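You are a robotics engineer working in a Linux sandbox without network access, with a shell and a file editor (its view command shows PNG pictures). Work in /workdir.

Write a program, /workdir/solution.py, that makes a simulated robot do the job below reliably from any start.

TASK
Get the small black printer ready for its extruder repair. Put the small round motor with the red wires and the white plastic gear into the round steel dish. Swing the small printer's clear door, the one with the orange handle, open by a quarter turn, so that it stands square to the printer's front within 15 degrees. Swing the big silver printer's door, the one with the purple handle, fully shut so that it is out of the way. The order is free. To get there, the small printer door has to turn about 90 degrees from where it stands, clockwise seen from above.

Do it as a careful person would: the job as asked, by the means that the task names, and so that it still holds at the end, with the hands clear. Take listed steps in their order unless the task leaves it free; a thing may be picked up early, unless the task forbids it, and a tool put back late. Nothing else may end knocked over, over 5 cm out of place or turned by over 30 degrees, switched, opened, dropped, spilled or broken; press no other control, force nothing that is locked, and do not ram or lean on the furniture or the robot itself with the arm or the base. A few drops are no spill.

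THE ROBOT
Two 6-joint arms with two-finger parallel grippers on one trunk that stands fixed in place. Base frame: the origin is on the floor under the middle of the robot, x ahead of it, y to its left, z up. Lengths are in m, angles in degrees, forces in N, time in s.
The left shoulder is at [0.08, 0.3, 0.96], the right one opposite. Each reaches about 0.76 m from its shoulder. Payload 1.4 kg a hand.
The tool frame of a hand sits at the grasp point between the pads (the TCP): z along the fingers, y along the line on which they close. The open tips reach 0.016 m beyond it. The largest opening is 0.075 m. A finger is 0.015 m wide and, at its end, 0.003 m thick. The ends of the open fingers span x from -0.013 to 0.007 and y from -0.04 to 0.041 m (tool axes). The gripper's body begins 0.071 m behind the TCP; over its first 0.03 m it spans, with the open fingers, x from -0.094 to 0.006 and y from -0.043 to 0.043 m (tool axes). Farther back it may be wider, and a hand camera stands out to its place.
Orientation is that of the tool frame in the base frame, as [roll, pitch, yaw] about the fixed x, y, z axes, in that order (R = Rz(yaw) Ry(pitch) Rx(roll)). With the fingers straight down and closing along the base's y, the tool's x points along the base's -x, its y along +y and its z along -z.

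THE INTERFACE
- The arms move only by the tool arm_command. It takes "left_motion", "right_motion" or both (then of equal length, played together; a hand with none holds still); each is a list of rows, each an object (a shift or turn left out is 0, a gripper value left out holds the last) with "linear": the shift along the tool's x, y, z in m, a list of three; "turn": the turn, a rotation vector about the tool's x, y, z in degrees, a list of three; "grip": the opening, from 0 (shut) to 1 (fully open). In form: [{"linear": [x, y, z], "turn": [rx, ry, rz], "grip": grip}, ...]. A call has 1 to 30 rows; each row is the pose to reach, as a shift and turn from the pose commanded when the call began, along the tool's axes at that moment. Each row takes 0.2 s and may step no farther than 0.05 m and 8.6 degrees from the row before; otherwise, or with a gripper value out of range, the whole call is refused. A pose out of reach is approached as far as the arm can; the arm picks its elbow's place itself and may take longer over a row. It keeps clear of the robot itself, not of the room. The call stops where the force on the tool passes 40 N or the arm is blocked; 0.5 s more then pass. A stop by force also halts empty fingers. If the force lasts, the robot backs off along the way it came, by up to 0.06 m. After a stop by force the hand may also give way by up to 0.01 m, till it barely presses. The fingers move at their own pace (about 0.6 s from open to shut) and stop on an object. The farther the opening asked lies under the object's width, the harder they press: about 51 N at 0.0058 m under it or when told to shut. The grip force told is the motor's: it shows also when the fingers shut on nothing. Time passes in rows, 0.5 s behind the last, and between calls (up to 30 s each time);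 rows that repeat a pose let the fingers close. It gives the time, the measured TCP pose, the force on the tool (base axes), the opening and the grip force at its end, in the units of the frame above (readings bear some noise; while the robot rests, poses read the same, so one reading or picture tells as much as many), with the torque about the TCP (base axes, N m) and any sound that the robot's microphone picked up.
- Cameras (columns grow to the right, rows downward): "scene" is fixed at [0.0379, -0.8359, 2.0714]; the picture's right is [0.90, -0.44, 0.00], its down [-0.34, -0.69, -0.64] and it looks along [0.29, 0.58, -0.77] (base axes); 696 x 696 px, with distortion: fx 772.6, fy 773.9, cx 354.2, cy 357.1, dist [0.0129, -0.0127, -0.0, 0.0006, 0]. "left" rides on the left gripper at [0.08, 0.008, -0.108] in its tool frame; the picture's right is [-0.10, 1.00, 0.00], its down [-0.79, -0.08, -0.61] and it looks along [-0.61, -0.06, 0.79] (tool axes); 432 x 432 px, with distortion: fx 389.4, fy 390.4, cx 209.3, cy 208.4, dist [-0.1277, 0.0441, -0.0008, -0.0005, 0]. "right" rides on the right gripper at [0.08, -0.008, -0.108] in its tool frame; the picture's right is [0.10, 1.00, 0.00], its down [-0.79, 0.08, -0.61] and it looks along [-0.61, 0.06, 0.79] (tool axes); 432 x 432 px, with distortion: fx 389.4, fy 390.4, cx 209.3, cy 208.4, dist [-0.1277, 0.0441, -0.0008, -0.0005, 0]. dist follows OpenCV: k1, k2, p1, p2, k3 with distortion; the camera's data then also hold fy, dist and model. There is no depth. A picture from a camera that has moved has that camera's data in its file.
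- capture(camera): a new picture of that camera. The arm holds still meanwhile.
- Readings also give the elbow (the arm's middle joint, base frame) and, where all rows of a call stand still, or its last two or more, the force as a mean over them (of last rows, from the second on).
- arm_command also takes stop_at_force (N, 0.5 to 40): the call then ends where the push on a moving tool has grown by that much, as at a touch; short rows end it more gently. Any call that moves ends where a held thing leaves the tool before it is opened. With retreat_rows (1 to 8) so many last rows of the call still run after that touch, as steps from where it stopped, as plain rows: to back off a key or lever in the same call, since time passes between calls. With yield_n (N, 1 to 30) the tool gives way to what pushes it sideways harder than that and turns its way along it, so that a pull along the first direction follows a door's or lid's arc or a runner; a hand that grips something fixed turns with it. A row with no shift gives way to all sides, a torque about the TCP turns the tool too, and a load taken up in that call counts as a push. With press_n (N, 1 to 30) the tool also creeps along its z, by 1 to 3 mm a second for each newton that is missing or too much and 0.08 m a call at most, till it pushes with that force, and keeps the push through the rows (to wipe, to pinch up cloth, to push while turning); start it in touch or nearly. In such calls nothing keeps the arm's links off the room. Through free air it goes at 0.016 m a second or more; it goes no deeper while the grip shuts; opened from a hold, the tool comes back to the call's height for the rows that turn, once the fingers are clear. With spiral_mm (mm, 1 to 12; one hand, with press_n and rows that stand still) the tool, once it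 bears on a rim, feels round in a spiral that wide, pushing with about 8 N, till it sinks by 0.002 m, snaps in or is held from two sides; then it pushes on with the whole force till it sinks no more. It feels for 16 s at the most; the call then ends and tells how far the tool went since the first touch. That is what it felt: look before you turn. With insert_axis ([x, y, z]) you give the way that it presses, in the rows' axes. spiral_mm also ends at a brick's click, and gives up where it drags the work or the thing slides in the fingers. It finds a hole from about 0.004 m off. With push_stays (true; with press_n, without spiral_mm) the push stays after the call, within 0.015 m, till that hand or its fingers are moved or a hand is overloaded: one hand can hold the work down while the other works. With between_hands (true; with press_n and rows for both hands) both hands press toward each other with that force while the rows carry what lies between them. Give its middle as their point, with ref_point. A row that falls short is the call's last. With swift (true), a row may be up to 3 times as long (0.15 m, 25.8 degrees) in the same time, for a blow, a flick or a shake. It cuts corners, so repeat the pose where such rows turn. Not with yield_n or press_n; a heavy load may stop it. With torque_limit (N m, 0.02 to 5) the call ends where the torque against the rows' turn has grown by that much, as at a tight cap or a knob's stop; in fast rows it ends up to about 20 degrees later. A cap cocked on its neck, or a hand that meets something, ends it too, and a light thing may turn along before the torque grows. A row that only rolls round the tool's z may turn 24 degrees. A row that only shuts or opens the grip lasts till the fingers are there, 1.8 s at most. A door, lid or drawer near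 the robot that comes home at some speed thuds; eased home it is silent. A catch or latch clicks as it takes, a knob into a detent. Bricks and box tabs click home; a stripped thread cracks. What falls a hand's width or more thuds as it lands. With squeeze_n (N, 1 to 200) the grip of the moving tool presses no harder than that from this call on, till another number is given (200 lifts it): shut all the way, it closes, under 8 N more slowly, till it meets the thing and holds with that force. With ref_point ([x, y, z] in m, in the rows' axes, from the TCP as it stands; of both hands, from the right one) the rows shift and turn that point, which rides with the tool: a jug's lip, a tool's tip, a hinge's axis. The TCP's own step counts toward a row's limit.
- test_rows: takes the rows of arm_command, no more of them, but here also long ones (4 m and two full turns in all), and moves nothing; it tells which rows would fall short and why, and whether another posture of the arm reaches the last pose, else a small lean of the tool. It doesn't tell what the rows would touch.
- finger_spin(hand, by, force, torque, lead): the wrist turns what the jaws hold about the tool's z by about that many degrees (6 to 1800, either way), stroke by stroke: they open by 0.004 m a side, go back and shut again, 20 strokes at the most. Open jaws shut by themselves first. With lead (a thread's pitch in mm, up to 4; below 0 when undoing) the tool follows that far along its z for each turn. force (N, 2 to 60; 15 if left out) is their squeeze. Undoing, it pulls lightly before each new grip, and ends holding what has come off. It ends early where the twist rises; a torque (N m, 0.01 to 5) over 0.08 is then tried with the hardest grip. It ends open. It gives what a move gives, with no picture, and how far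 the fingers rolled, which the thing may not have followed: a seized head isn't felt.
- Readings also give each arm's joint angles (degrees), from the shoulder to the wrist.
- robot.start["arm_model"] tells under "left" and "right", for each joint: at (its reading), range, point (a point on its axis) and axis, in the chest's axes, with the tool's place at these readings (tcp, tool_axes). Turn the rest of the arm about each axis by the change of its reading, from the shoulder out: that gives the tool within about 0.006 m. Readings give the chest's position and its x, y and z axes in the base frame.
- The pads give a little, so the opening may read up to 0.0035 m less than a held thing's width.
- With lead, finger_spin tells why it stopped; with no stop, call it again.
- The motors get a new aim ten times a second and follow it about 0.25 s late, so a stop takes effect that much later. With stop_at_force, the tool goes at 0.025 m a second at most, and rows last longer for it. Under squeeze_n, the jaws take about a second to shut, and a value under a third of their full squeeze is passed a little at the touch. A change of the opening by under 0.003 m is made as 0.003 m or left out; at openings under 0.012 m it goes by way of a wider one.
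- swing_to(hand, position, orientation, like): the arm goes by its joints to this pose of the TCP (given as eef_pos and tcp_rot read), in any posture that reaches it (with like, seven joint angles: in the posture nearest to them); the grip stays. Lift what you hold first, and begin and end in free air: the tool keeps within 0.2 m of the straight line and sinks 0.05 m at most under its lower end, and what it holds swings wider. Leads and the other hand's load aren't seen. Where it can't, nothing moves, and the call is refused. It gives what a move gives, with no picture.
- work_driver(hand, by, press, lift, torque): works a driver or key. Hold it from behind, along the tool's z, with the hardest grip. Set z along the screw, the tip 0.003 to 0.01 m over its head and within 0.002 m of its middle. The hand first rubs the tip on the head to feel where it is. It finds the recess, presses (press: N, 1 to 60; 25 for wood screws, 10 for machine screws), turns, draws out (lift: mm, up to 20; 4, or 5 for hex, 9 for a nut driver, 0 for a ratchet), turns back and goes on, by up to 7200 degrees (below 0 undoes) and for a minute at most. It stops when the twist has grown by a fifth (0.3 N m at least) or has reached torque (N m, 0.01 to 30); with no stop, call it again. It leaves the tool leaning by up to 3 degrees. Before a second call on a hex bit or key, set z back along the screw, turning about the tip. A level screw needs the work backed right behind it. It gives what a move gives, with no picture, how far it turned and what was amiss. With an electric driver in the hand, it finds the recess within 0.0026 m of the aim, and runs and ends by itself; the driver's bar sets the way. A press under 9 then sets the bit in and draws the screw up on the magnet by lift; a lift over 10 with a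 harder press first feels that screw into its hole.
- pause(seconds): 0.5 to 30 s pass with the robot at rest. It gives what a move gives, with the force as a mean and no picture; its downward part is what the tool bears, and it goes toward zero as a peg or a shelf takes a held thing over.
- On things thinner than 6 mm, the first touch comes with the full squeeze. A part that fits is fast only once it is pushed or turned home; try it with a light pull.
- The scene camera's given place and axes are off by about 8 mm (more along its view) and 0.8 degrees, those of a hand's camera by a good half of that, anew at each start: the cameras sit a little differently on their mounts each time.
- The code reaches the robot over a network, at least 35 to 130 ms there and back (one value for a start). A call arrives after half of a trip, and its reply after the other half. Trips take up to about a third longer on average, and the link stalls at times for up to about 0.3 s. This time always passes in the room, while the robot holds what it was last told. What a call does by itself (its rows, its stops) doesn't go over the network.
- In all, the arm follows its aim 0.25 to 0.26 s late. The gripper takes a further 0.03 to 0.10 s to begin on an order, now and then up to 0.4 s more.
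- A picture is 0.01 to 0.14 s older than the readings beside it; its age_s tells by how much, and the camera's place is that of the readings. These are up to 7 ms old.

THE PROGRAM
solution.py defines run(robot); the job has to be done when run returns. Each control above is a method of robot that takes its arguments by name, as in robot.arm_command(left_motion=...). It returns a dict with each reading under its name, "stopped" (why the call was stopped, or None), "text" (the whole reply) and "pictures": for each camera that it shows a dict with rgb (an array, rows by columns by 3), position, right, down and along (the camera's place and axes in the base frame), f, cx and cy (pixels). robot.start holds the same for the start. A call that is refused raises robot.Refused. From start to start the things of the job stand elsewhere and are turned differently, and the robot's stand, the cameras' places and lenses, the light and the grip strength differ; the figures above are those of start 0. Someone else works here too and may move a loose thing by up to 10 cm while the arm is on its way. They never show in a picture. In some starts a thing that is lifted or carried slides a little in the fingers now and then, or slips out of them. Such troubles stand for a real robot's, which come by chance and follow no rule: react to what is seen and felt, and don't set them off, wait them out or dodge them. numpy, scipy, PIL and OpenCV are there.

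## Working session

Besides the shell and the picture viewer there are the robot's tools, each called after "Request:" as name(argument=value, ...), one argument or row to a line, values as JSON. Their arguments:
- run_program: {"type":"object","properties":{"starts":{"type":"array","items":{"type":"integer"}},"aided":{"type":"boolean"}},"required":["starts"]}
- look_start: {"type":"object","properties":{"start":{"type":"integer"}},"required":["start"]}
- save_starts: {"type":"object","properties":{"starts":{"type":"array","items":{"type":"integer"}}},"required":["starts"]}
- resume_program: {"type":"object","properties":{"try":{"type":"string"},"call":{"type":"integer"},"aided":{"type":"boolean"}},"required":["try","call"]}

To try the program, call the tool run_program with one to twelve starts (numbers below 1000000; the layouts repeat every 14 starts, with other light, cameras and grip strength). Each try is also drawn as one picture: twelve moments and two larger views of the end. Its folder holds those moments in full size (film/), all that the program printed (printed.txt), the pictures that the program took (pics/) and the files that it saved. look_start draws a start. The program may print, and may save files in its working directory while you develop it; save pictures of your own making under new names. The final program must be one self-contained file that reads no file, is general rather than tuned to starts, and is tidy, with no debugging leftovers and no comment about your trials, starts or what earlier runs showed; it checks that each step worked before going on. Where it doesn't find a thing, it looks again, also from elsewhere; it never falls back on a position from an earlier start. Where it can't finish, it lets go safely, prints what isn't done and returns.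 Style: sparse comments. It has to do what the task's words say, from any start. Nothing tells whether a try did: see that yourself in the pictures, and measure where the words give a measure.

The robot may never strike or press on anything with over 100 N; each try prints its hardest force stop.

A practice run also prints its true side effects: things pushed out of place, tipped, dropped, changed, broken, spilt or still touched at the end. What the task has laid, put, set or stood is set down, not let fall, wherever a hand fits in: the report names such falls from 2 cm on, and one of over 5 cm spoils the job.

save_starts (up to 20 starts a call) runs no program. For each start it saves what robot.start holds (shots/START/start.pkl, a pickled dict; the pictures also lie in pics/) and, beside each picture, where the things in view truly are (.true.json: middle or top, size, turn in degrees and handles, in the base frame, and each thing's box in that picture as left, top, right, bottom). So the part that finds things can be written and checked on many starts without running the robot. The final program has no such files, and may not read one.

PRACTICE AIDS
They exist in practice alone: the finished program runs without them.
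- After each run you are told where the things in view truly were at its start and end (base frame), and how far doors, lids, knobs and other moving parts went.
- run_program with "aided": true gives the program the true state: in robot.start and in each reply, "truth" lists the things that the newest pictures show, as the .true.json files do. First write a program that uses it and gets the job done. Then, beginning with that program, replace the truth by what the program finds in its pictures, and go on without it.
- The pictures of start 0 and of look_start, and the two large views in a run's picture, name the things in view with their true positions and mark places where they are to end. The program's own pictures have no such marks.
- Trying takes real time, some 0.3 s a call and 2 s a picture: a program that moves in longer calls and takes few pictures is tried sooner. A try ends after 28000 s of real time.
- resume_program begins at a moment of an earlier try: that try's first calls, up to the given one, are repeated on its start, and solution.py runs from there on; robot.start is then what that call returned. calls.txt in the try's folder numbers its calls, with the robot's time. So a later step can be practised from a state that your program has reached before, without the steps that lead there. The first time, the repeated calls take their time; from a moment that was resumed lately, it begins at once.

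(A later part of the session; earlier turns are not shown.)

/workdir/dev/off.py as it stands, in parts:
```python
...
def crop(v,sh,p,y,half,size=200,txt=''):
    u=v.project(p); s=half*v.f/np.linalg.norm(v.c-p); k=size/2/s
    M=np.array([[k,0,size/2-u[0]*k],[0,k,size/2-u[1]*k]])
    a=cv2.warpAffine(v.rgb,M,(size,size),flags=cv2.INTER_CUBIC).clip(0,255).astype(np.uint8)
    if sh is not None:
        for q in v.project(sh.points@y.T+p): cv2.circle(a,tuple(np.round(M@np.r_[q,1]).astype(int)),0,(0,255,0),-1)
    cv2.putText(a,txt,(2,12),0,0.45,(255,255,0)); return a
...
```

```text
truly, at the start (base frame, m): small round motor middle [0.485, 0.118, 0.76], turned -93.0 degrees; steel parts dish middle [0.424, 0.24, 0.766], turned -45.0 degrees; white gear middle [0.328, 0.303, 0.757], turned 92.0 degrees; small printer door middle [0.762, 0.281, 1.002], turned to 0.0 degrees (shut 0.0, open 115.0); big printer door middle [0.682, -0.415, 1.038], turned to 70.0 degrees (shut 0.0, open 160.0); glue stick middle [0.414, 0.428, 0.798], turned -45.0 degrees; label maker power button middle [0.569, 0.354, 0.79], slid to -0.0 (shut 0.0, open 0.002); label maker middle [0.582, 0.322, 0.775], turned -31.0 degrees; printed block middle [0.417, 0.502, 0.76], turned -45.0 degrees; label maker print button middle [0.617, 0.325, 0.79], slid to -0.0 (shut 0.0, open 0.002); steel drive gear middle [0.586, 0.171, 0.754], turned -15.0 degrees; printer print button middle [0.64, -0.223, 0.796], slid to -0.0 (shut 0.0, open 0.002); printer heat button middle [0.654, -0.237, 0.796], slid to -0.0 (shut 0.0, open 0.002); printed block middle [0.361, 0.559, 0.76], turned -45.0 degrees; printer home button middle [0.669, -0.251, 0.796], slid to -0.0 (shut 0.0, open 0.002); purple spacer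 middle [0.62, 0.17, 0.753], turned -3.0 degrees
truly, at the end (base frame, m): small round motor middle [0.425, 0.243, 0.771], turned -71.0 degrees; steel parts dish middle [0.424, 0.24, 0.766], turned -45.0 degrees; white gear middle [0.455, 0.254, 0.768], turned 31.0 degrees; small printer door middle [0.582, 0.276, 1.002], turned to 89.6 degrees (shut 0.0, open 115.0); big printer door middle [0.697, -0.22, 1.038], turned to 0.0 degrees (shut 0.0, open 160.0); glue stick middle [0.414, 0.428, 0.798], turned -45.0 degrees; printed block middle [0.417, 0.502, 0.76], turned -45.0 degrees; printed block middle [0.361, 0.559, 0.76], turned -45.0 degrees; label maker power button middle [0.569, 0.354, 0.79], slid to -0.0 (shut 0.0, open 0.002); threaded rod middle [0.643, -0.102, 0.95], turned to -0.0 degrees (shut 0.0, open 360.0); press handle middle [0.312, 0.708, 0.954], slid to -0.0 (shut 0.0, open 0.058); printer print button middle [0.64, -0.223, 0.796], slid to -0.0 (shut 0.0, open 0.002); pliers middle [0.218, 0.612, 0.758], turned -41.0 degrees; label maker middle [0.582, 0.322, 0.775], turned -31.0 degrees; printer heat button middle [0.654, -0.237, 0.796], slid to -0.0 (shut 0.0, open 0.002); label maker print button middle [0.617, 0.325, 0.79], slid to -0.0 (shut 0.0, open 0.002)
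truly, parts that move: small printer door turns from 0 (shut) to 115 (open) degrees: 0 at the start, 0 to 89.6 on the way, 89.6 at the end; big printer door turns from 0 (shut) to 160 (open) degrees: 70 at the start, -0 to 70.7 on the way, 0 at the end; label maker power button slides from 0 (shut) to 2 (open) mm: -0 at the start, -0 to -0 on the way, -0 at the end; label maker print button slides from 0 (shut) to 2 (open) mm: -0 at the start, -0 to -0 on the way, -0 at the end; printer print button slides from 0 (shut) to 2 (open) mm: -0 at the start, -0 to -0 on the way, -0 at the end; printer heat button slides from 0 (shut) to 2 (open) mm: -0 at the start, -0 to -0 on the way, -0 at the end; printer home button slides from 0 (shut) to 2 (open) mm: -0 at the start, -0 to -0 on the way, -0 at the end; press handle slides from 0 (shut) to 58 (open) mm: -0 at the start, -0 to -0 on the way, -0 at the end

start 82: the program ran to its end; ended at 248 s after 174 calls; force stops 0; side effects: none; picture: runs/022_start82/film.png
truly, at the start (base frame, m): small round motor middle [0.444, 0.148, 0.76], turned -32.0 degrees; steel parts dish middle [0.424, 0.311, 0.766], turned -45.0 degrees; white gear middle [0.279, 0.416, 0.757], turned 61.0 degrees; small printer door middle [0.762, 0.352, 1.002], turned to 0.0 degrees (shut 0.0, open 115.0); big printer door middle [0.682, -0.344, 1.038], turned to 70.0 degrees (shut 0.0, open 160.0); 6 mm screw middle [0.555, 0.201, 0.752], turned -9.0 degrees; steel drive gear middle [0.586, 0.241, 0.754], turned -15.0 degrees; 12 mm screw middle [0.524, 0.137, 0.752], turned -163.0 degrees; steel pin middle [0.582, 0.208, 0.751], turned -55.0 degrees; steel pin middle [0.59, 0.221, 0.751], turned -25.0 degrees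; steel pin middle [0.59, 0.214, 0.751], turned -31.0 degrees; label maker middle [0.582, 0.393, 0.775], turned -31.0 degrees; 6 mm screw middle [0.534, 0.126, 0.752], turned 36.0 degrees; 3 mm screw middle [0.517, 0.112, 0.752], turned 36.0 degrees; label maker print button middle [0.617, 0.395, 0.79], slid to -0.0 (shut 0.0, open 0.002); 11 mm screw middle [0.53, 0.118, 0.752], turned -24.0 degrees
truly, at the end (base frame, m): small round motor middle [0.421, 0.316, 0.771], turned -38.0 degrees; steel parts dish middle [0.424, 0.311, 0.766], turned -45.0 degrees; white gear middle [0.443, 0.336, 0.768], turned 51.0 degrees; small printer door middle [0.581, 0.348, 1.002], turned to 90.3 degrees (shut 0.0, open 115.0); big printer door middle [0.697, -0.149, 1.038], turned to 0.0 degrees (shut 0.0, open 160.0); glue stick middle [0.414, 0.499, 0.798], turned -45.0 degrees; printed block middle [0.417, 0.573, 0.76], turned -45.0 degrees; label maker middle [0.582, 0.393, 0.775], turned -31.0 degrees; printer print button middle [0.64, -0.153, 0.796], slid to -0.0 (shut 0.0, open 0.002); printer heat button middle [0.654, -0.166, 0.796], slid to -0.0 (shut 0.0, open 0.002); threaded rod middle [0.643, -0.032, 0.95], turned to -0.0 degrees (shut 0.0, open 360.0); printer home button middle [0.669, -0.18, 0.796], slid to -0.0 (shut 0.0, open 0.002); purple spacer middle [0.62, 0.24, 0.753], turned -3.0 degrees; pliers middle [0.218, 0.683, 0.758], turned -41.0 degrees; press handle middle [0.312, 0.778, 0.954], slid to -0.0 (shut 0.0, open 0.058); 50 mm screw middle [0.612, 0.145, 0.752], turned -131.0 degrees
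truly, parts that move: small printer door turns from 0 (shut) to 115 (open) degrees: 0 at the start, 0 to 90.3 on the way, 90.3 at the end; big printer door turns from 0 (shut) to 160 (open) degrees: 70 at the start, 0 to 70.5 on the way, 0 at the end; label maker print button slides from 0 (shut) to 2 (open) mm: -0 at the start, -0 to -0 on the way, -0 at the end; printer bed button slides from 0 (shut) to 2 (open) mm: -0 at the start, -0 to -0 on the way, -0 at the end; printer light button slides from 0 (shut) to 2 (open) mm: -0 at the start, -0 to -0 on the way, -0 at the end; press handle slides from 0 (shut) to 58 (open) mm: -0 at the start, -0 to -0 on the way, -0 at the end; threaded rod turns from 0 (shut) to 360 (open) degrees: -0 at the start, -0 to -0 on the way, -0 at the end; large brass insert slides from 0 (shut) to 6 (open) mm: 0 at the start, 0 to 0 on the way, 0 at the end

start 83: the program ran to its end; ended at 259 s after 183 calls; force stops 0; side effects: none; picture: runs/022_start83/film.png
truly, at the start (base frame, m): small round motor middle [0.386, 0.046, 0.76], turned -158.0 degrees; steel parts dish middle [0.424, 0.17, 0.766], turned -45.0 degrees; white gear middle [0.294, 0.245, 0.757], turned -98.0 degrees; small printer door middle [0.762, 0.21, 1.002], turned to 0.0 degrees (shut 0.0, open 115.0); big printer door middle [0.682, -0.485, 1.038], turned to 70.0 degrees (shut 0.0, open 160.0); glue stick middle [0.414, 0.357, 0.798], turned -45.0 degrees; large brass insert middle [0.417, 0.431, 0.772], slid to 0.0 (shut 0.0, open 0.006); printed block middle [0.417, 0.431, 0.76], turned -45.0 degrees; filament end middle [0.349, 0.428, 0.752], turned -37.0 degrees; label maker power button middle [0.569, 0.283, 0.79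], slid to -0.0 (shut 0.0, open 0.002); label maker middle [0.582, 0.251, 0.775], turned -31.0 degrees; printed block middle [0.361, 0.488, 0.76], turned -45.0 degrees; label maker print button middle [0.617, 0.254, 0.79], slid to -0.0 (shut 0.0, open 0.002); brass standoff middle [0.536, -0.105, 0.752], turned -113.0 degrees; failed print middle [0.426, 0.55, 0.756], turned -70.0 degrees; spool stand roller middle [0.673, 0.43, 0.811], turned to 1.0 degrees (shut 0.0, open 360.0)
truly, at the end (base frame, m): small printer door middle [0.584, 0.204, 1.002], turned to 88.7 degrees (shut 0.0, open 115.0); big printer door middle [0.697, -0.291, 1.038], turned to 0.0 degrees (shut 0.0, open 160.0); glue stick middle [0.414, 0.357, 0.798], turned -45.0 degrees; printed block middle [0.417, 0.431, 0.76], turned -45.0 degrees; printed block middle [0.361, 0.488, 0.76], turned -45.0 degrees; press handle middle [0.312, 0.637, 0.954], slid to -0.0 (shut 0.0, open 0.058); threaded rod middle [0.643, -0.173, 0.95], turned to -0.0 degrees (shut 0.0, open 360.0); pliers middle [0.218, 0.542, 0.758], turned -41.0 degrees; failed print middle [0.426, 0.55, 0.756], turned -70.0 degrees; printer print button middle [0.64, -0.294, 0.796], slid to -0.0 (shut 0.0, open 0.002); printer heat button middle [0.654, -0.308, 0.796], slid to -0.0 (shut 0.0, open 0.002); brass standoff middle [0.536, -0.105, 0.752], turned -113.0 degrees; label maker middle [0.582, 0.251, 0.775], turned -31.0 degrees; printer home button middle [0.669, -0.321, 0.796], slid to -0.0 (shut 0.0, open 0.002); 16 mm screw middle [0.52, -0.071, 0.752], turned -22.0 degrees; insert press switch middle [0.377, 0.644, 0.792], turned to -12.0 degrees (shut -12.0, open 12.0)
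truly, parts that move: small printer door turns from 0 (shut) to 115 (open) degrees: 0 at the start, 0 to 88.7 on the way, 88.7 at the end; big printer door turns from 0 (shut) to 160 (open) degrees: 70 at the start, -0 to 70.4 on the way, 0 at the end; large brass insert slides from 0 (shut) to 6 (open) mm: 0 at the start, 0 to 0 on the way, 0 at the end; label maker power button slides from 0 (shut) to 2 (open) mm: -0 at the start, -0 to -0 on the way, -0 at the end; label maker print button slides from 0 (shut) to 2 (open) mm: -0 at the start, -0 to -0 on the way, -0 at the end; spool stand roller turns from 0 (shut) to 360 (open) degrees: 1 at the start, 1 to 1 on the way, 1 at the end; insert press switch turns from -12 (shut) to 12 (open) degrees: -12 at the start, -12 to -12 on the way, -12 at the end; kitchen scale tare button slides from 0 (shut) to 2 (open) mm: -0 at the start, -0 to -0 on the way, -0 at the end

start 84: the program ran to its end; ended at 251 s after 176 calls; force stops 0; side effects: none; picture: runs/022_start84/film.png
truly, at the start (base frame, m): small round motor middle [0.483, 0.139, 0.76], turned -37.0 degrees; steel parts dish middle [0.39, 0.231, 0.766], turned 140.0 degrees; white gear middle [0.267, 0.283, 0.757], turned -53.0 degrees; small printer door middle [0.762, 0.281, 1.002], turned to 0.0 degrees (shut 0.0, open 115.0); big printer door middle [0.682, -0.415, 1.038], turned to 70.0 degrees (shut 0.0, open 160.0); glue stick middle [0.414, 0.428, 0.798], turned -45.0 degrees; label maker power button middle [0.569, 0.354, 0.79], slid to -0.0 (shut 0.0, open 0.002); label maker middle [0.582, 0.322, 0.775], turned -31.0 degrees; printed block middle [0.417, 0.502, 0.76], turned -45.0 degrees; label maker print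 button middle [0.617, 0.325, 0.79], slid to -0.0 (shut 0.0, open 0.002); filament end middle [0.349, 0.498, 0.752], turned -37.0 degrees; steel drive gear middle [0.586, 0.171, 0.754], turned -15.0 degrees; printer print button middle [0.64, -0.223, 0.796], slid to -0.0 (shut 0.0, open 0.002); printer heat button middle [0.654, -0.237, 0.796], slid to -0.0 (shut 0.0, open 0.002); printer home button middle [0.669, -0.251, 0.796], slid to -0.0 (shut 0.0, open 0.002); purple spacer middle [0.62, 0.17, 0.753], turned -3.0 degrees
truly, at the end (base frame, m): small round motor middle [0.393, 0.233, 0.771], turned -35.0 degrees; steel parts dish middle [0.39, 0.231, 0.766], turned 140.0 degrees; white gear middle [0.407, 0.258, 0.768], turned 57.0 degrees; small printer door middle [0.582, 0.276, 1.002], turned to 89.8 degrees (shut 0.0, open 115.0); big printer door middle [0.697, -0.22, 1.038], turned to 0.0 degrees (shut 0.0, open 160.0); glue stick middle [0.414, 0.428, 0.798], turned -45.0 degrees; filament end middle [0.349, 0.498, 0.752], turned -37.0 degrees; printed block middle [0.417, 0.502, 0.76], turned -45.0 degrees; printed block middle [0.361, 0.559, 0.76], turned -45.0 degrees; label maker power button middle [0.569, 0.354, 0.79], slid to -0.0 (shut 0.0, open 0.002); threaded rod middle [0.643, -0.102, 0.95], turned to -0.0 degrees (shut 0.0, open 360.0); printer print button middle [0.64, -0.223, 0.796], slid to -0.0 (shut 0.0, open 0.002); printer heat button middle [0.654, -0.237, 0.796], slid to -0.0 (shut 0.0, open 0.002); label maker middle [0.582, 0.322, 0.775], turned -31.0 degrees; printer home button middle [0.669, -0.251, 0.796], slid to -0.0 (shut 0.0, open 0.002); label maker print button middle [0.617, 0.325, 0.79], slid to -0.0 (shut 0.0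, open 0.002)
truly, parts that move: small printer door turns from 0 (shut) to 115 (open) degrees: 0 at the start, 0 to 89.8 on the way, 89.8 at the end; big printer door turns from 0 (shut) to 160 (open) degrees: 70 at the start, -0 to 70.2 on the way, 0 at the end; label maker power button slides from 0 (shut) to 2 (open) mm: -0 at the start, -0 to -0 on the way, -0 at the end; label maker print button slides from 0 (shut) to 2 (open) mm: -0 at the start, -0 to -0 on the way, -0 at the end; printer print button slides from 0 (shut) to 2 (open) mm: -0 at the start, -0 to -0 on the way, -0 at the end; printer heat button slides from 0 (shut) to 2 (open) mm: -0 at the start, -0 to -0 on the way, -0 at the end; printer home button slides from 0 (shut) to 2 (open) mm: -0 at the start, -0 to -0 on the way, -0 at the end; press handle slides from 0 (shut) to 58 (open) mm: -0 at the start, -0 to -0 on the way, -0 at the end

start 85: the program ran to its end; ended at 250 s after 173 calls; force stops 0; side effects: none; picture: runs/022_start85/film.png
truly, at the start (base frame, m): small round motor middle [0.455, 0.083, 0.76], turned 102.0 degrees; steel parts dish middle [0.396, 0.233, 0.766], turned 41.0 degrees; white gear middle [0.258, 0.393, 0.757], turned 98.0 degrees; small printer door middle [0.762, 0.281, 1.002], turned to 0.0 degrees (shut 0.0, open 115.0); big printer door middle [0.682, -0.415, 1.038], turned to 70.0 degrees (shut 0.0, open 160.0); glue stick middle [0.414, 0.428, 0.798], turned -45.0 degrees; label maker power button middle [0.569, 0.354, 0.79], slid to -0.0 (shut 0.0, open 0.002); label maker middle [0.582, 0.322, 0.775], turned -31.0 degrees; printed block middle [0.417, 0.502, 0.76], turned -45.0 degrees; label maker print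 button middle [0.617, 0.325, 0.79], slid to -0.0 (shut 0.0, open 0.002); printer print button middle [0.64, -0.223, 0.796], slid to -0.0 (shut 0.0, open 0.002); printer heat button middle [0.654, -0.237, 0.796], slid to -0.0 (shut 0.0, open 0.002); purple spacer middle [0.62, 0.17, 0.753], turned -3.0 degrees; printed block middle [0.361, 0.559, 0.76], turned -45.0 degrees; printer home button middle [0.669, -0.251, 0.796], slid to -0.0 (shut 0.0, open 0.002); 10 mm screw middle [0.572, 0.091, 0.752], turned -59.0 degrees
truly, at the end (base frame, m): small round motor middle [0.393, 0.232, 0.771], turned 85.0 degrees; steel parts dish middle [0.394, 0.232, 0.766], turned 38.0 degrees; white gear middle [0.373, 0.234, 0.768], turned 42.0 degrees; small printer door middle [0.582, 0.276, 1.002], turned to 89.6 degrees (shut 0.0, open 115.0); big printer door middle [0.697, -0.22, 1.038], turned to 0.0 degrees (shut 0.0, open 160.0); glue stick middle [0.414, 0.428, 0.798], turned -45.0 degrees; printed block middle [0.417, 0.502, 0.76], turned -45.0 degrees; printed block middle [0.361, 0.559, 0.76], turned -45.0 degrees; label maker middle [0.582, 0.322, 0.775], turned -31.0 degrees; press handle middle [0.312, 0.708, 0.954], slid to -0.0 (shut 0.0, open 0.058); threaded rod middle [0.643, -0.102, 0.95], turned to -0.0 degrees (shut 0.0, open 360.0); printer print button middle [0.64, -0.223, 0.796], slid to -0.0 (shut 0.0, open 0.002); pliers middle [0.218, 0.612, 0.758], turned -41.0 degrees; printer heat button middle [0.654, -0.237, 0.796], slid to -0.0 (shut 0.0, open 0.002); failed print middle [0.426, 0.621, 0.756], turned -70.0 degrees; printer home button middle [0.669, -0.251, 0.796], slid to -0.0 (shut 0.0, open 0.002)
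truly, parts that move: small printer door turns from 0 (shut) to 115 (open) degrees: 0 at the start, 0 to 89.6 on the way, 89.6 at the end; big printer door turns from 0 (shut) to 160 (open) degrees: 70 at the start, -0 to 70.4 on the way, 0 at the end; label maker power button slides from 0 (shut) to 2 (open) mm: -0 at the start, -0 to -0 on the way, -0 at the end; label maker print button slides from 0 (shut) to 2 (open) mm: -0 at the start, -0 to -0 on the way, -0 at the end; printer print button slides from 0 (shut) to 2 (open) mm: -0 at the start, -0 to -0 on the way, -0 at the end; printer heat button slides from 0 (shut) to 2 (open) mm: -0 at the start, -0 to -0 on the way, -0 at the end; printer home button slides from 0 (shut) to 2 (open) mm: -0 at the start, -0 to -0 on the way, -0 at the end; press handle slides from 0 (shut) to 58 (open) mm: -0 at the start, -0 to -0 on the way, -0 at the end

start 86: the program ran to its end; ended at 261 s after 176 calls; force stops 0; side effects: none; picture: runs/022_start86/film.png
truly, at the start (base frame, m): small round motor middle [0.425, 0.129, 0.76], turned -143.0 degrees; steel parts dish middle [0.32, 0.186, 0.766], turned -140.0 degrees; white gear middle [0.253, 0.49, 0.757], turned 116.0 degrees; small printer door middle [0.727, 0.316, 1.002], turned to 0.0 degrees (shut 0.0, open 115.0); big printer door middle [0.646, -0.379, 1.038], turned to 70.0 degrees (shut 0.0, open 160.0); glue stick middle [0.378, 0.463, 0.798], turned -45.0 degrees; label maker middle [0.547, 0.357, 0.775], turned -31.0 degrees; label maker print button middle [0.582, 0.36, 0.79], slid to -0.0 (shut 0.0, open 0.002); steel drive gear middle [0.551, 0.206, 0.754], turned -15.0 degrees; 6 mm screw middle [0.519, 0.165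, 0.752], turned -9.0 degrees; purple spacer middle [0.584, 0.205, 0.753], turned -3.0 degrees; printer print button middle [0.604, -0.188, 0.796], slid to -0.0 (shut 0.0, open 0.002); 12 mm screw middle [0.488, 0.102, 0.752], turned -163.0 degrees; 10 mm screw middle [0.542, 0.134, 0.752], turned -74.0 degrees; printer heat button middle [0.619, -0.202, 0.796], slid to -0.0 (shut 0.0, open 0.002); 10 mm screw middle [0.537, 0.126, 0.752], turned -59.0 degrees
truly, at the end (base frame, m): small round motor middle [0.321, 0.185, 0.771], turned -125.0 degrees; steel parts dish middle [0.32, 0.186, 0.766], turned -140.0 degrees; white gear middle [0.348, 0.169, 0.768], turned -24.0 degrees; small printer door middle [0.546, 0.312, 1.002], turned to 90.0 degrees (shut 0.0, open 115.0); big printer door middle [0.662, -0.185, 1.038], turned to 0.0 degrees (shut 0.0, open 160.0); glue stick middle [0.378, 0.463, 0.798], turned -45.0 degrees; label maker power button middle [0.533, 0.389, 0.79], slid to -0.0 (shut 0.0, open 0.002); printed block middle [0.382, 0.537, 0.76], turned -45.0 degrees; printer print button middle [0.604, -0.188, 0.796], slid to -0.0 (shut 0.0, open 0.002); threaded rod middle [0.607, -0.067, 0.95], turned to -0.0 degrees (shut 0.0, open 360.0); printer heat button middle [0.619, -0.202, 0.796], slid to -0.0 (shut 0.0, open 0.002); label maker middle [0.547, 0.357, 0.775], turned -31.0 degrees; label maker print button middle [0.582, 0.36, 0.79], slid to -0.0 (shut 0.0, open 0.002); printer home button middle [0.633, -0.215, 0.796], slid to -0.0 (shut 0.0, open 0.002); printed block middle [0.325, 0.594, 0.76], turned -45.0 degrees; printer bed button middle [0.648, -0.229, 0.796], slid to -0.0 (shut 0.0, open 0.002)
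truly, parts that move: small printer door turns from 0 (shut) to 115 (open) degrees: 0 at the start, 0 to 90 on the way, 90 at the end; big printer door turns from 0 (shut) to 160 (open) degrees: 70 at the start, -0 to 70.3 on the way, 0 at the end; label maker print button slides from 0 (shut) to 2 (open) mm: -0 at the start, -0 to -0 on the way, -0 at the end; printer print button slides from 0 (shut) to 2 (open) mm: -0 at the start, -0 to -0 on the way, -0 at the end; printer heat button slides from 0 (shut) to 2 (open) mm: -0 at the start, -0 to -0 on the way, -0 at the end; printer home button slides from 0 (shut) to 2 (open) mm: -0 at the start, -0 to -0 on the way, -0 at the end; printer bed button slides from 0 (shut) to 2 (open) mm: -0 at the start, -0 to -0 on the way, -0 at the end; printer light button slides from 0 (shut) to 2 (open) mm: -0 at the start, -0 to -0 on the way, -0 at the end

start 87: the program ran to its end; ended at 251 s after 175 calls; force stops 0; side effects: none; picture: runs/022_start87/film.png
truly, at the start (base frame, m): small round motor middle [0.412, 0.025, 0.76], turned -149.0 degrees; steel parts dish middle [0.291, 0.151, 0.766], turned 84.0 degrees; white gear middle [0.328, 0.332, 0.757], turned 127.0 degrees; small printer door middle [0.762, 0.21, 1.002], turned to 0.0 degrees (shut 0.0, open 115.0); big printer door middle [0.682, -0.485, 1.038], turned to 70.0 degrees (shut 0.0, open 160.0); glue stick middle [0.414, 0.357, 0.798], turned -45.0 degrees; large brass insert middle [0.417, 0.431, 0.772], slid to 0.0 (shut 0.0, open 0.006); printed block middle [0.417, 0.431, 0.76], turned -45.0 degrees; filament end middle [0.349, 0.428, 0.752], turned -37.0 degrees; label maker power button middle [0.569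, 0.283, 0.79], slid to -0.0 (shut 0.0, open 0.002); printed block middle [0.361, 0.488, 0.76], turned -45.0 degrees; label maker middle [0.582, 0.251, 0.775], turned -31.0 degrees; label maker print button middle [0.617, 0.254, 0.79], slid to -0.0 (shut 0.0, open 0.002); printer print button middle [0.64, -0.294, 0.796], slid to -0.0 (shut 0.0, open 0.002); brass standoff middle [0.536, -0.105, 0.752], turned -113.0 degrees; printer heat button middle [0.654, -0.308, 0.796], slid to -0.0 (shut 0.0, open 0.002)
truly, at the end (base frame, m): small round motor middle [0.295, 0.149, 0.771], turned -154.0 degrees; steel parts dish middle [0.291, 0.151, 0.766], turned 84.0 degrees; white gear middle [0.302, 0.137, 0.768], turned 104.0 degrees; small printer door middle [0.582, 0.205, 1.002], turned to 89.6 degrees (shut 0.0, open 115.0); big printer door middle [0.697, -0.291, 1.038], turned to 0.0 degrees (shut 0.0, open 160.0); press handle middle [0.312, 0.637, 0.954], slid to -0.0 (shut 0.0, open 0.058); threaded rod middle [0.643, -0.173, 0.95], turned to -0.0 degrees (shut 0.0, open 360.0); label maker middle [0.582, 0.251, 0.775], turned -31.0 degrees; iron's lead middle [0.315, 0.702, 0.972]; printer print button middle [0.64, -0.294, 0.796], slid to -0.0 (shut 0.0, open 0.002); insert press switch middle [0.377, 0.644, 0.792], turned to -12.0 degrees (shut -12.0, open 12.0); brass standoff middle [0.536, -0.105, 0.752], turned -113.0 degrees; printer heat button middle [0.654, -0.308, 0.796], slid to -0.0 (shut 0.0, open 0.002); 16 mm screw middle [0.52, -0.071, 0.752], turned -22.0 degrees; small printer plug middle [0.539, 0.602, 0.789], turned -45.0 degrees; 7 mm screw middle [0.516, -0.061, 0.752], turned -168.0 degrees
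truly, parts that move: small printer door turns from 0 (shut) to 115 (open) degrees: 0 at the start, 0 to 89.6 on the way, 89.6 at the end; big printer door turns from 0 (shut) to 160 (open) degrees: 70 at the start, -0 to 70.2 on the way, 0 at the end; large brass insert slides from 0 (shut) to 6 (open) mm: 0 at the start, 0 to 0 on the way, 0 at the end; label maker power button slides from 0 (shut) to 2 (open) mm: -0 at the start, -0 to -0 on the way, -0 at the end; label maker print button slides from 0 (shut) to 2 (open) mm: -0 at the start, -0 to -0 on the way, -0 at the end; printer print button slides from 0 (shut) to 2 (open) mm: -0 at the start, -0 to -0 on the way, -0 at the end; printer heat button slides from 0 (shut) to 2 (open) mm: -0 at the start, -0 to -0 on the way, -0 at the end; press handle slides from 0 (shut) to 58 (open) mm: -0 at the start, -0 to -0 on the way, -0 at the end

start 88: the program ran to its end; ended at 257 s after 174 calls; force stops 0; side effects: none; picture: runs/022_start88/film.png
truly, at the start (base frame, m): small round motor middle [0.442, 0.106, 0.76], turned 3.0 degrees; steel parts dish middle [0.354, 0.197, 0.766], turned -51.0 degrees; white gear middle [0.232, 0.322, 0.757], turned -158.0 degrees; small printer door middle [0.762, 0.281, 1.002], turned to 0.0 degrees (shut 0.0, open 115.0); big printer door middle [0.682, -0.415, 1.038], turned to 70.0 degrees (shut 0.0, open 160.0); glue stick middle [0.414, 0.428, 0.798], turned -45.0 degrees; label maker power button middle [0.569, 0.354, 0.79], slid to -0.0 (shut 0.0, open 0.002); label maker middle [0.582, 0.322, 0.775], turned -31.0 degrees; printed block middle [0.417, 0.502, 0.76], turned -45.0 degrees; label maker print button middle [0.617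, 0.325, 0.79], slid to -0.0 (shut 0.0, open 0.002); printer print button middle [0.64, -0.223, 0.796], slid to -0.0 (shut 0.0, open 0.002); printer heat button middle [0.654, -0.237, 0.796], slid to -0.0 (shut 0.0, open 0.002); printed block middle [0.361, 0.559, 0.76], turned -45.0 degrees; purple spacer middle [0.62, 0.17, 0.753], turned -3.0 degrees; printer home button middle [0.669, -0.251, 0.796], slid to -0.0 (shut 0.0, open 0.002); 34 mm screw middle [0.55, 0.076, 0.752], turned 96.0 degrees
truly, at the end (base frame, m): small round motor middle [0.349, 0.203, 0.771], turned 20.0 degrees; steel parts dish middle [0.353, 0.197, 0.766], turned -51.0 degrees; white gear middle [0.335, 0.17, 0.768], turned -119.0 degrees; small printer door middle [0.585, 0.274, 1.002], turned to 88.1 degrees (shut 0.0, open 115.0); big printer door middle [0.697, -0.22, 1.038], turned to 0.0 degrees (shut 0.0, open 160.0); glue stick middle [0.414, 0.428, 0.798], turned -45.0 degrees; printed block middle [0.417, 0.502, 0.76], turned -45.0 degrees; printed block middle [0.361, 0.559, 0.76], turned -45.0 degrees; label maker power button middle [0.569, 0.354, 0.79], slid to -0.0 (shut 0.0, open 0.002); label maker middle [0.582, 0.322, 0.775], turned -31.0 degrees; label maker print button middle [0.617, 0.325, 0.79], slid to -0.0 (shut 0.0, open 0.002); press handle middle [0.312, 0.708, 0.954], slid to -0.0 (shut 0.0, open 0.058); threaded rod middle [0.643, -0.102, 0.95], turned to -0.0 degrees (shut 0.0, open 360.0); printer print button middle [0.64, -0.223, 0.796], slid to -0.0 (shut 0.0, open 0.002); pliers middle [0.218, 0.612, 0.758], turned -41.0 degrees; printer heat button middle [0.654, -0.237, 0.796], slid to -0.0 (shut 0.0, open 0.002)
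truly, parts that move: small printer door turns from 0 (shut) to 115 (open) degrees: 0 at the start, 0 to 88.1 on the way, 88.1 at the end; big printer door turns from 0 (shut) to 160 (open) degrees: 70 at the start, -0 to 70.7 on the way, 0 at the end; label maker power button slides from 0 (shut) to 2 (open) mm: -0 at the start, -0 to -0 on the way, -0 at the end; label maker print button slides from 0 (shut) to 2 (open) mm: -0 at the start, -0 to -0 on the way, -0 at the end; printer print button slides from 0 (shut) to 2 (open) mm: -0 at the start, -0 to -0 on the way, -0 at the end; printer heat button slides from 0 (shut) to 2 (open) mm: -0 at the start, -0 to -0 on the way, -0 at the end; printer home button slides from 0 (shut) to 2 (open) mm: -0 at the start, -0 to -0 on the way, -0 at the end; press handle slides from 0 (shut) to 58 (open) mm: -0 at the start, -0 to -0 on the way, -0 at the end

start 89: the program ran to its end; ended at 265 s after 184 calls; force stops 0; side effects: none; picture: runs/022_start89/film.png
truly, at the start (base frame, m): small round motor middle [0.464, 0.023, 0.76], turned 85.0 degrees; steel parts dish middle [0.308, 0.176, 0.766], turned 156.0 degrees; white gear middle [0.297, 0.4, 0.757], turned 134.0 degrees; small printer door middle [0.762, 0.21, 1.002], turned to 0.0 degrees (shut 0.0, open 115.0); big printer door middle [0.682, -0.485, 1.038], turned to 70.0 degrees (shut 0.0, open 160.0); glue stick middle [0.414, 0.357, 0.798], turned -45.0 degrees; large brass insert middle [0.417, 0.431, 0.772], slid to 0.0 (shut 0.0, open 0.006); printed block middle [0.417, 0.431, 0.76], turned -45.0 degrees; filament end middle [0.349, 0.428, 0.752], turned -37.0 degrees; label maker power button middle [0.569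, 0.283, 0.79], slid to -0.0 (shut 0.0, open 0.002); label maker middle [0.582, 0.251, 0.775], turned -31.0 degrees; printed block middle [0.361, 0.488, 0.76], turned -45.0 degrees; label maker print button middle [0.617, 0.254, 0.79], slid to -0.0 (shut 0.0, open 0.002); printer print button middle [0.64, -0.294, 0.796], slid to -0.0 (shut 0.0, open 0.002); printer heat button middle [0.654, -0.308, 0.796], slid to -0.0 (shut 0.0, open 0.002); threaded rod middle [0.643, -0.173, 0.95], turned to -0.0 degrees (shut 0.0, open 360.0)
truly, at the end (base frame, m): small round motor middle [0.303, 0.175, 0.771], turned 83.0 degrees; steel parts dish middle [0.306, 0.176, 0.766], turned 155.0 degrees; small printer door middle [0.581, 0.206, 1.002], turned to 90.2 degrees (shut 0.0, open 115.0); big printer door middle [0.697, -0.291, 1.038], turned to 0.0 degrees (shut 0.0, open 160.0); press handle middle [0.312, 0.637, 0.954], slid to -0.0 (shut 0.0, open 0.058); threaded rod middle [0.643, -0.173, 0.95], turned to -0.0 degrees (shut 0.0, open 360.0); pliers middle [0.218, 0.542, 0.758], turned -41.0 degrees; printer print button middle [0.64, -0.294, 0.796], slid to -0.0 (shut 0.0, open 0.002); printer heat button middle [0.654, -0.308, 0.796], slid to -0.0 (shut 0.0, open 0.002); brass standoff middle [0.536, -0.105, 0.752], turned -113.0 degrees; iron's lead middle [0.315, 0.702, 0.972]; label maker middle [0.582, 0.251, 0.775], turned -31.0 degrees; printer home button middle [0.669, -0.321, 0.796], slid to -0.0 (shut 0.0, open 0.002); 16 mm screw middle [0.52, -0.071, 0.752], turned -22.0 degrees; insert press switch middle [0.377, 0.644, 0.792], turned to -12.0 degrees (shut -12.0, open 12.0); printer bed button middle [0.683, -0.335, 0.796], slid to -0.0 (shut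 0.0, open 0.002)
truly, parts that move: small printer door turns from 0 (shut) to 115 (open) degrees: 0 at the start, 0 to 90.2 on the way, 90.2 at the end; big printer door turns from 0 (shut) to 160 (open) degrees: 70 at the start, -0 to 71.9 on the way, 0 at the end; large brass insert slides from 0 (shut) to 6 (open) mm: 0 at the start, 0 to 0 on the way, 0 at the end; label maker power button slides from 0 (shut) to 2 (open) mm: -0 at the start, -0 to -0 on the way, -0 at the end; label maker print button slides from 0 (shut) to 2 (open) mm: -0 at the start, -0 to -0 on the way, -0 at the end; printer print button slides from 0 (shut) to 2 (open) mm: -0 at the start, -0 to -0 on the way, -0 at the end; printer heat button slides from 0 (shut) to 2 (open) mm: -0 at the start, -0 to -0 on the way, -0 at the end; threaded rod turns from 0 (shut) to 360 (open) degrees: -0 at the start, -0 to -0 on the way, -0 at the end
```

```bash
cd /workdir; for d in runs/022_*; do echo -n "$(basename $d | cut -c10-):[$(cat $d/printed.txt)] "; done; echo; for r in 021 022; do for d in runs/${r}_*; do echo "$(basename $d | cut -c10-): $(awk '{printf "%s", substr($4,1,1)}' $d/calls.txt | sed 's/t//g; s/aaaaaaaaaaaaaaaaaaaa*/A/g' | cut -c13-)"; done; done; python3 - <<'E'
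import glob
from PIL import Image, ImageDraw
W=200
im=Image.new('RGB',(W*9,W*6))
r=0
for s in (81,83,89):
    f=[p for p in sorted(glob.glob(f'runs/022_start{s}/pics/*_left.png')) if '/000_' not in p]
    for k,p in enumerate(f[6:24]):
        t=Image.open(p).convert('RGB').resize((W,W)); ImageDraw.Draw(t).text((2,2),f'{s} {p[-12:-9]}',fill=(255,255,0)); im.paste(t,(k%9*W,(r+k//9)*W))
    r+=2
im.save('tmp/a.png')
E
```

```text
78:[] 79:[] 80:[] 81:[] 82:[] 83:[] 84:[] 85:[] 86:[] 87:[] 88:[] 89:[] 
66: aacacaaaaaaaaaacacacaacacaaaaaacaaaaaaaacacacaacacaaaaaacaaaaaaaaacacacacacacaacacacacacacaaaaaaaaaaaaaaaacaaaacacacacacAca
67: aacacaaaaaacaaaaaaaacacacaacacaaaaaacaaaaaaaacacacacacacaacacacacacaaaaaaaaaaaaaaacaaaacacacacacAca
68: aacacaaaaaacaaaaaaaacacacaacacaaaaacaaaaaaaacacacacacacaacacacacacaaaaaaaaaaaaaaaacaaaacacacacacAca
69: aacacaaaaaacaaaaaaaacacacaaacacaaaaaacaaaaaaaacacacacacacaacacacacacacaaaaaaaaaaaaaaaacacaaaacacacacacAca
70: aacacaaaaaacaaaaaaaacacacaacacaaaaaacaaaaaaaaacacacacacacaacacacacacaaaaaaaaaaaaaaaacaaaacacacacacAca
71: aacacaaaaaacaaaaaaaacacacaacacaaaaacaaaaaaaacacacacacacaacacacacacaaaaaaaaaaaaaaaacaaaacacacacacAca
72: aacacaaaaaacaaaaaaaaacacacaacacaaaaaacaaaaaaaacacacacacacaacacacacacaaaaaaaaaaaaaaaacaaaacacacacacAca
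73: aacacaaaacaaacacaaaaaacaaaaaaaaacacacaacacaaaaaacaaaaaaaacacacacacacaacacacacacaaaaaaaaaaaaaaaacaaaacacacacacAca
74: aacacaaaaaacaaaaaaaacacacaacacaaaaacaaaaaaaacacacacacacaacacacacacaaaaaaaaaaaaaaaacaaaacacacacacAca
75: aacacaaaaaacaaaaaaaacacacaacacaaaaaacaaaaaaaacacacacacacaacacacacacaaaaaaaaaaaaaaaacaaaacacacacacAca
76: aacacaaaaaacaaaaaaaacacacaacacaaaaaacaaaaaaaacacacacacacaacacacacacaaaaaaaaaaaaaaaacaaaacacacacacAca
77: aacacaaaaaacaaaaaaaaacacacaacacaaaaaacaaaaaaaacacacacacacaacacacacacaaaaaaaaaaaaaaaacaaaacacacacacAca
78: aacacaaaaaacaaaaaaaacacacaacacaaaaacaaaaaaaacacacacacacaacacacacacaaaaaaaaaaaaaaaacaaaacacacacacAca
79: aacacaaaaaacaaaaaaaacacacaacacaaaaaacaaaaaaaacacacacacacaacacacacacaaaaaaaaaaaaaaaacaaaacacacacacAca
80: aacacaaaaaacaaaaaaaacacacaacacaaaaaacaaaaaaaaacacacacacacaacacacacacaaaaaaaaaaaaaaaacaaaacacacacacAca
81: aacacaaaaaacaaacacacaaaaaaaacacacaacacaaaaaacaaaaaaaacacacacacacaacacacacacacaaaaaaaaaaaaaaaacaaaacacacacacAca
82: aacacaaaaaacaaaaaaaacacacaacacaaaaaacaaaaaaaacacacacacacaacacacacacaaaaaaaaaaaaaaaacaaaacacacacacAca
83: aacacaaaacacaaaaaacaaaaaaaacacacaaacacaaaaaacaaaaaaaacacacacacacaacacacacacaaaaaaaaaaaaaaaacaaaacacacacacAca
84: aacacaaaaaacaaaaaaaacacacaacacaaaaaacaaaaaaaaacacacacacacaacacacacacaaaaaaaaaaaaaaaacaaaacacacacacAca
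85: aacacaaaaaacaaaaaaaacacacaacacaaaaacaaaaaaaacacacacacacaacacacacacaaaaaaaaaaaaaaaacaaaacacacacacAca
86: aacacaaaaaacaaaaaaaaacacacaacacaaaaaaacaaaaaaaacacacacacacaacacacacacaaaaaaaaaaaaaaaacaaaacacacacacAca
87: aacacaaaaaacaaaaaaaacacacaacacaaaaacaaaaaaaacacacacacacaacacacacacaaaaaaaaaaaaaaaacaaaacacacacacAca
88: aacacaaaaaacaaaaaaaacacacaacacaaaaacaaaaaaaacacacacacacaacacacacacaaaaaaaaaaaaaaaacaaaacacacacacAca
89: aacacaaaaaaacaaaaaaaacacacaacacaaaaaacaaaaaaaaacacacacacacaacacacacacaaaaaaaaaaaaaaaacaaaacacacacacacacAca
```

View /workdir/tmp/a.png

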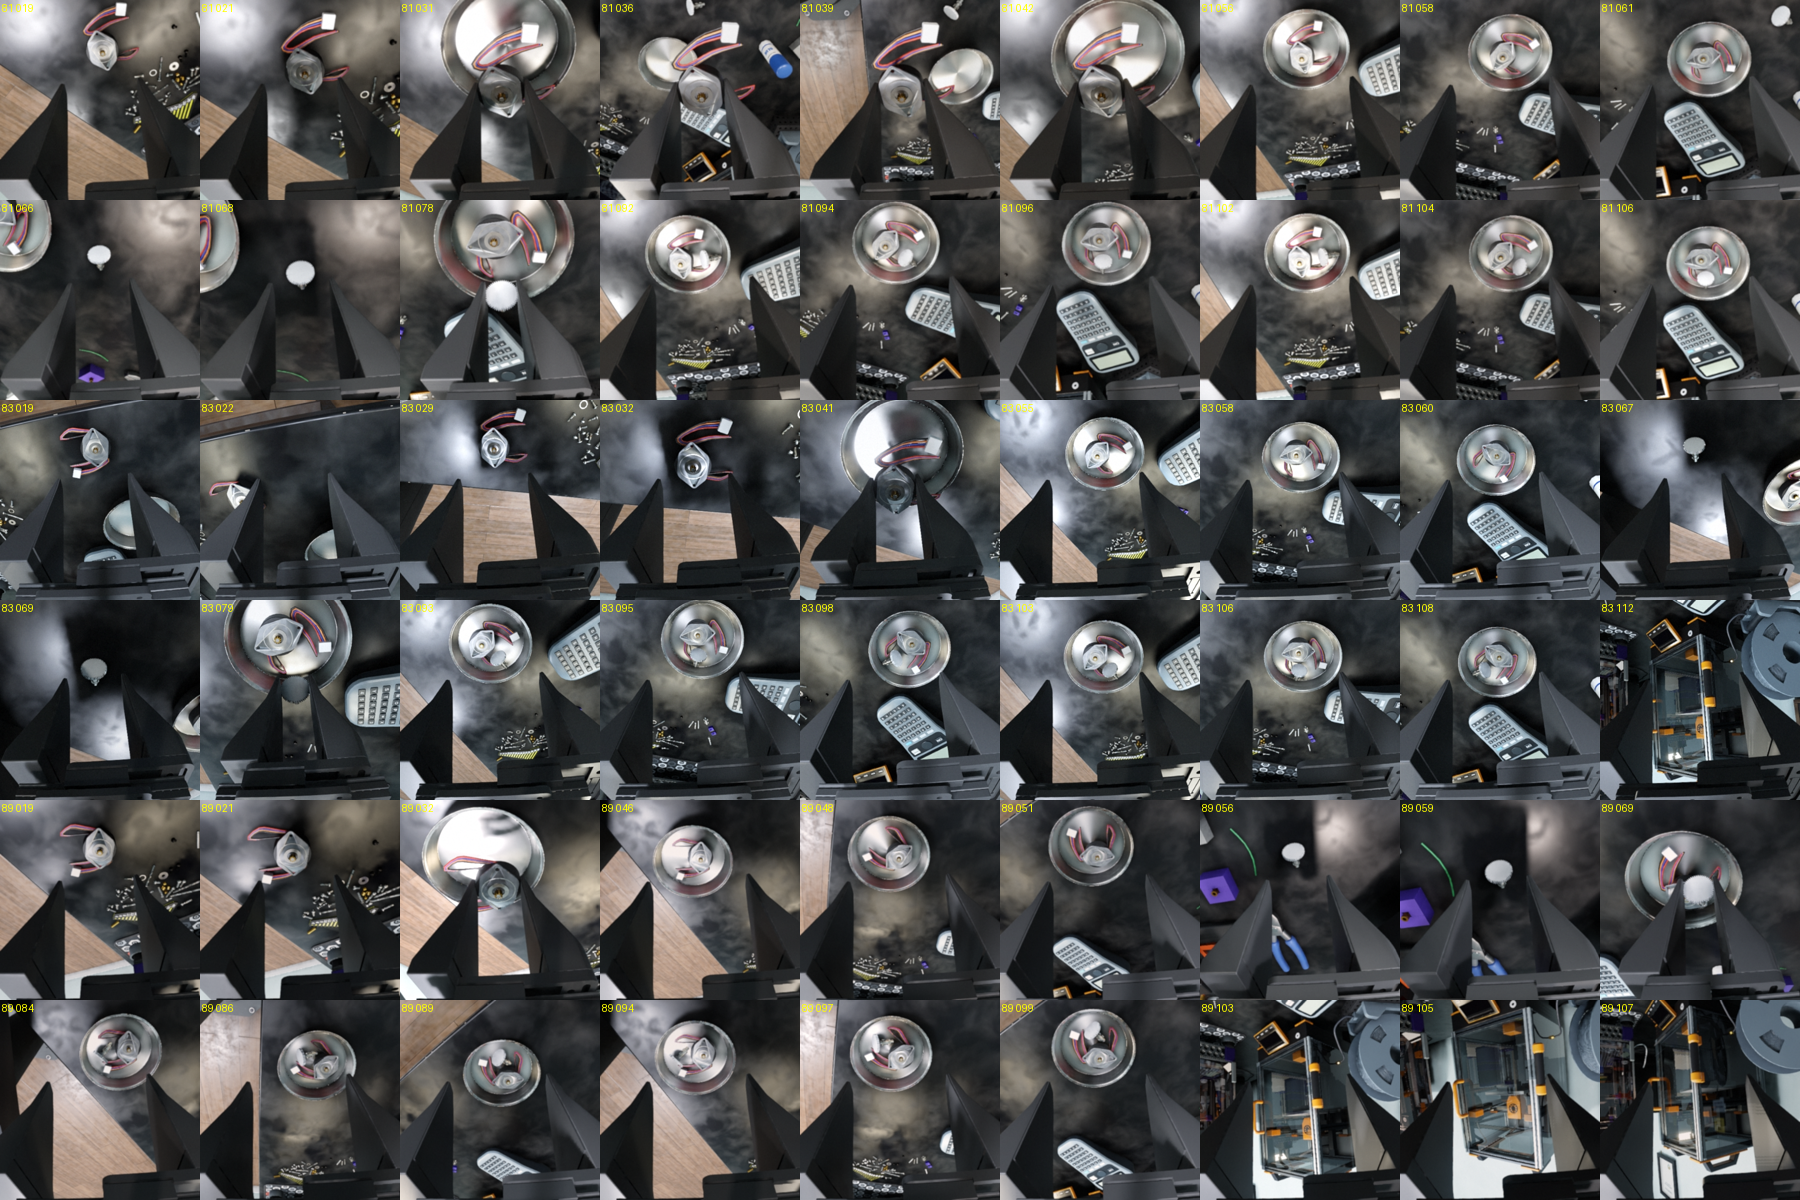

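```bash
cd /workdir && python3 - <<'E'
from PIL import Image
im=Image.new('RGB',(1600,400))
for k,(s,n,c) in enumerate([(83,106,(222,115)),(83,108,(212,128)),(89,97,(195,115)),(89,99,(202,102))]):
    t=Image.open(f'runs/022_start{s}/pics/{n:03d}_left.png').convert('RGB').crop((c[0]-100,c[1]-100,c[0]+100,c[1]+100)).resize((400,400),Image.LANCZOS); im.paste(t,(k*400,0))
im.save('tmp/a.png')
E
cmp solution.py runs/022_start89/solution.py && cmp solution.py runs/021_start66/solution.py && echo same; grep -nE 'open\(|pickle|truth|import (os|sys|json)|(^|[^.])log\(' solution.py; grep -n 'print(' solution.py
```

```text
same
455:    print(f"Not done: {failure} ({reason}).")
```

View /workdir/tmp/a.png

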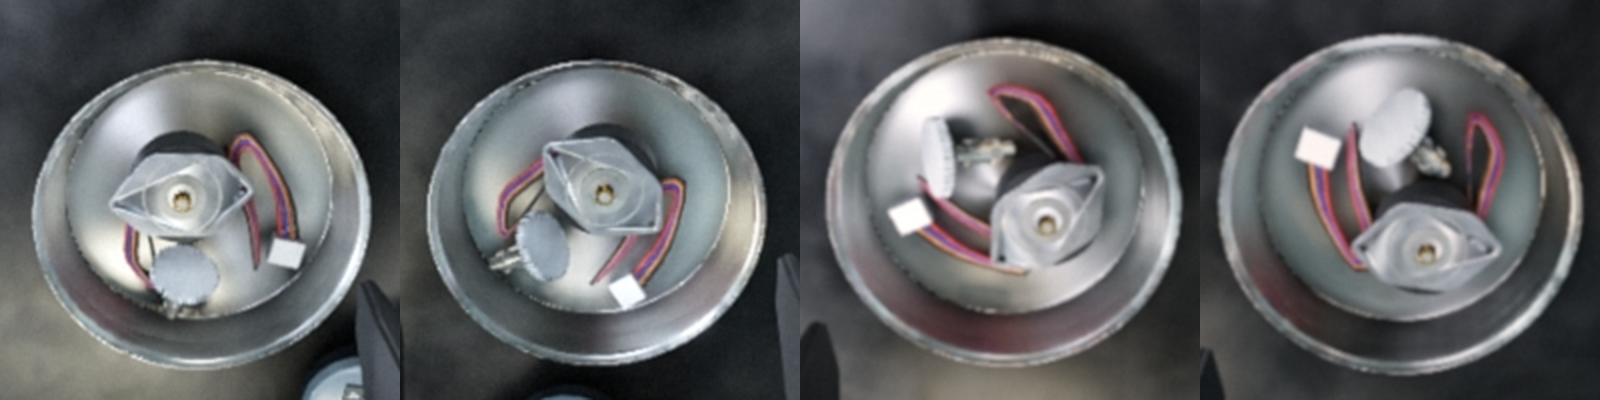

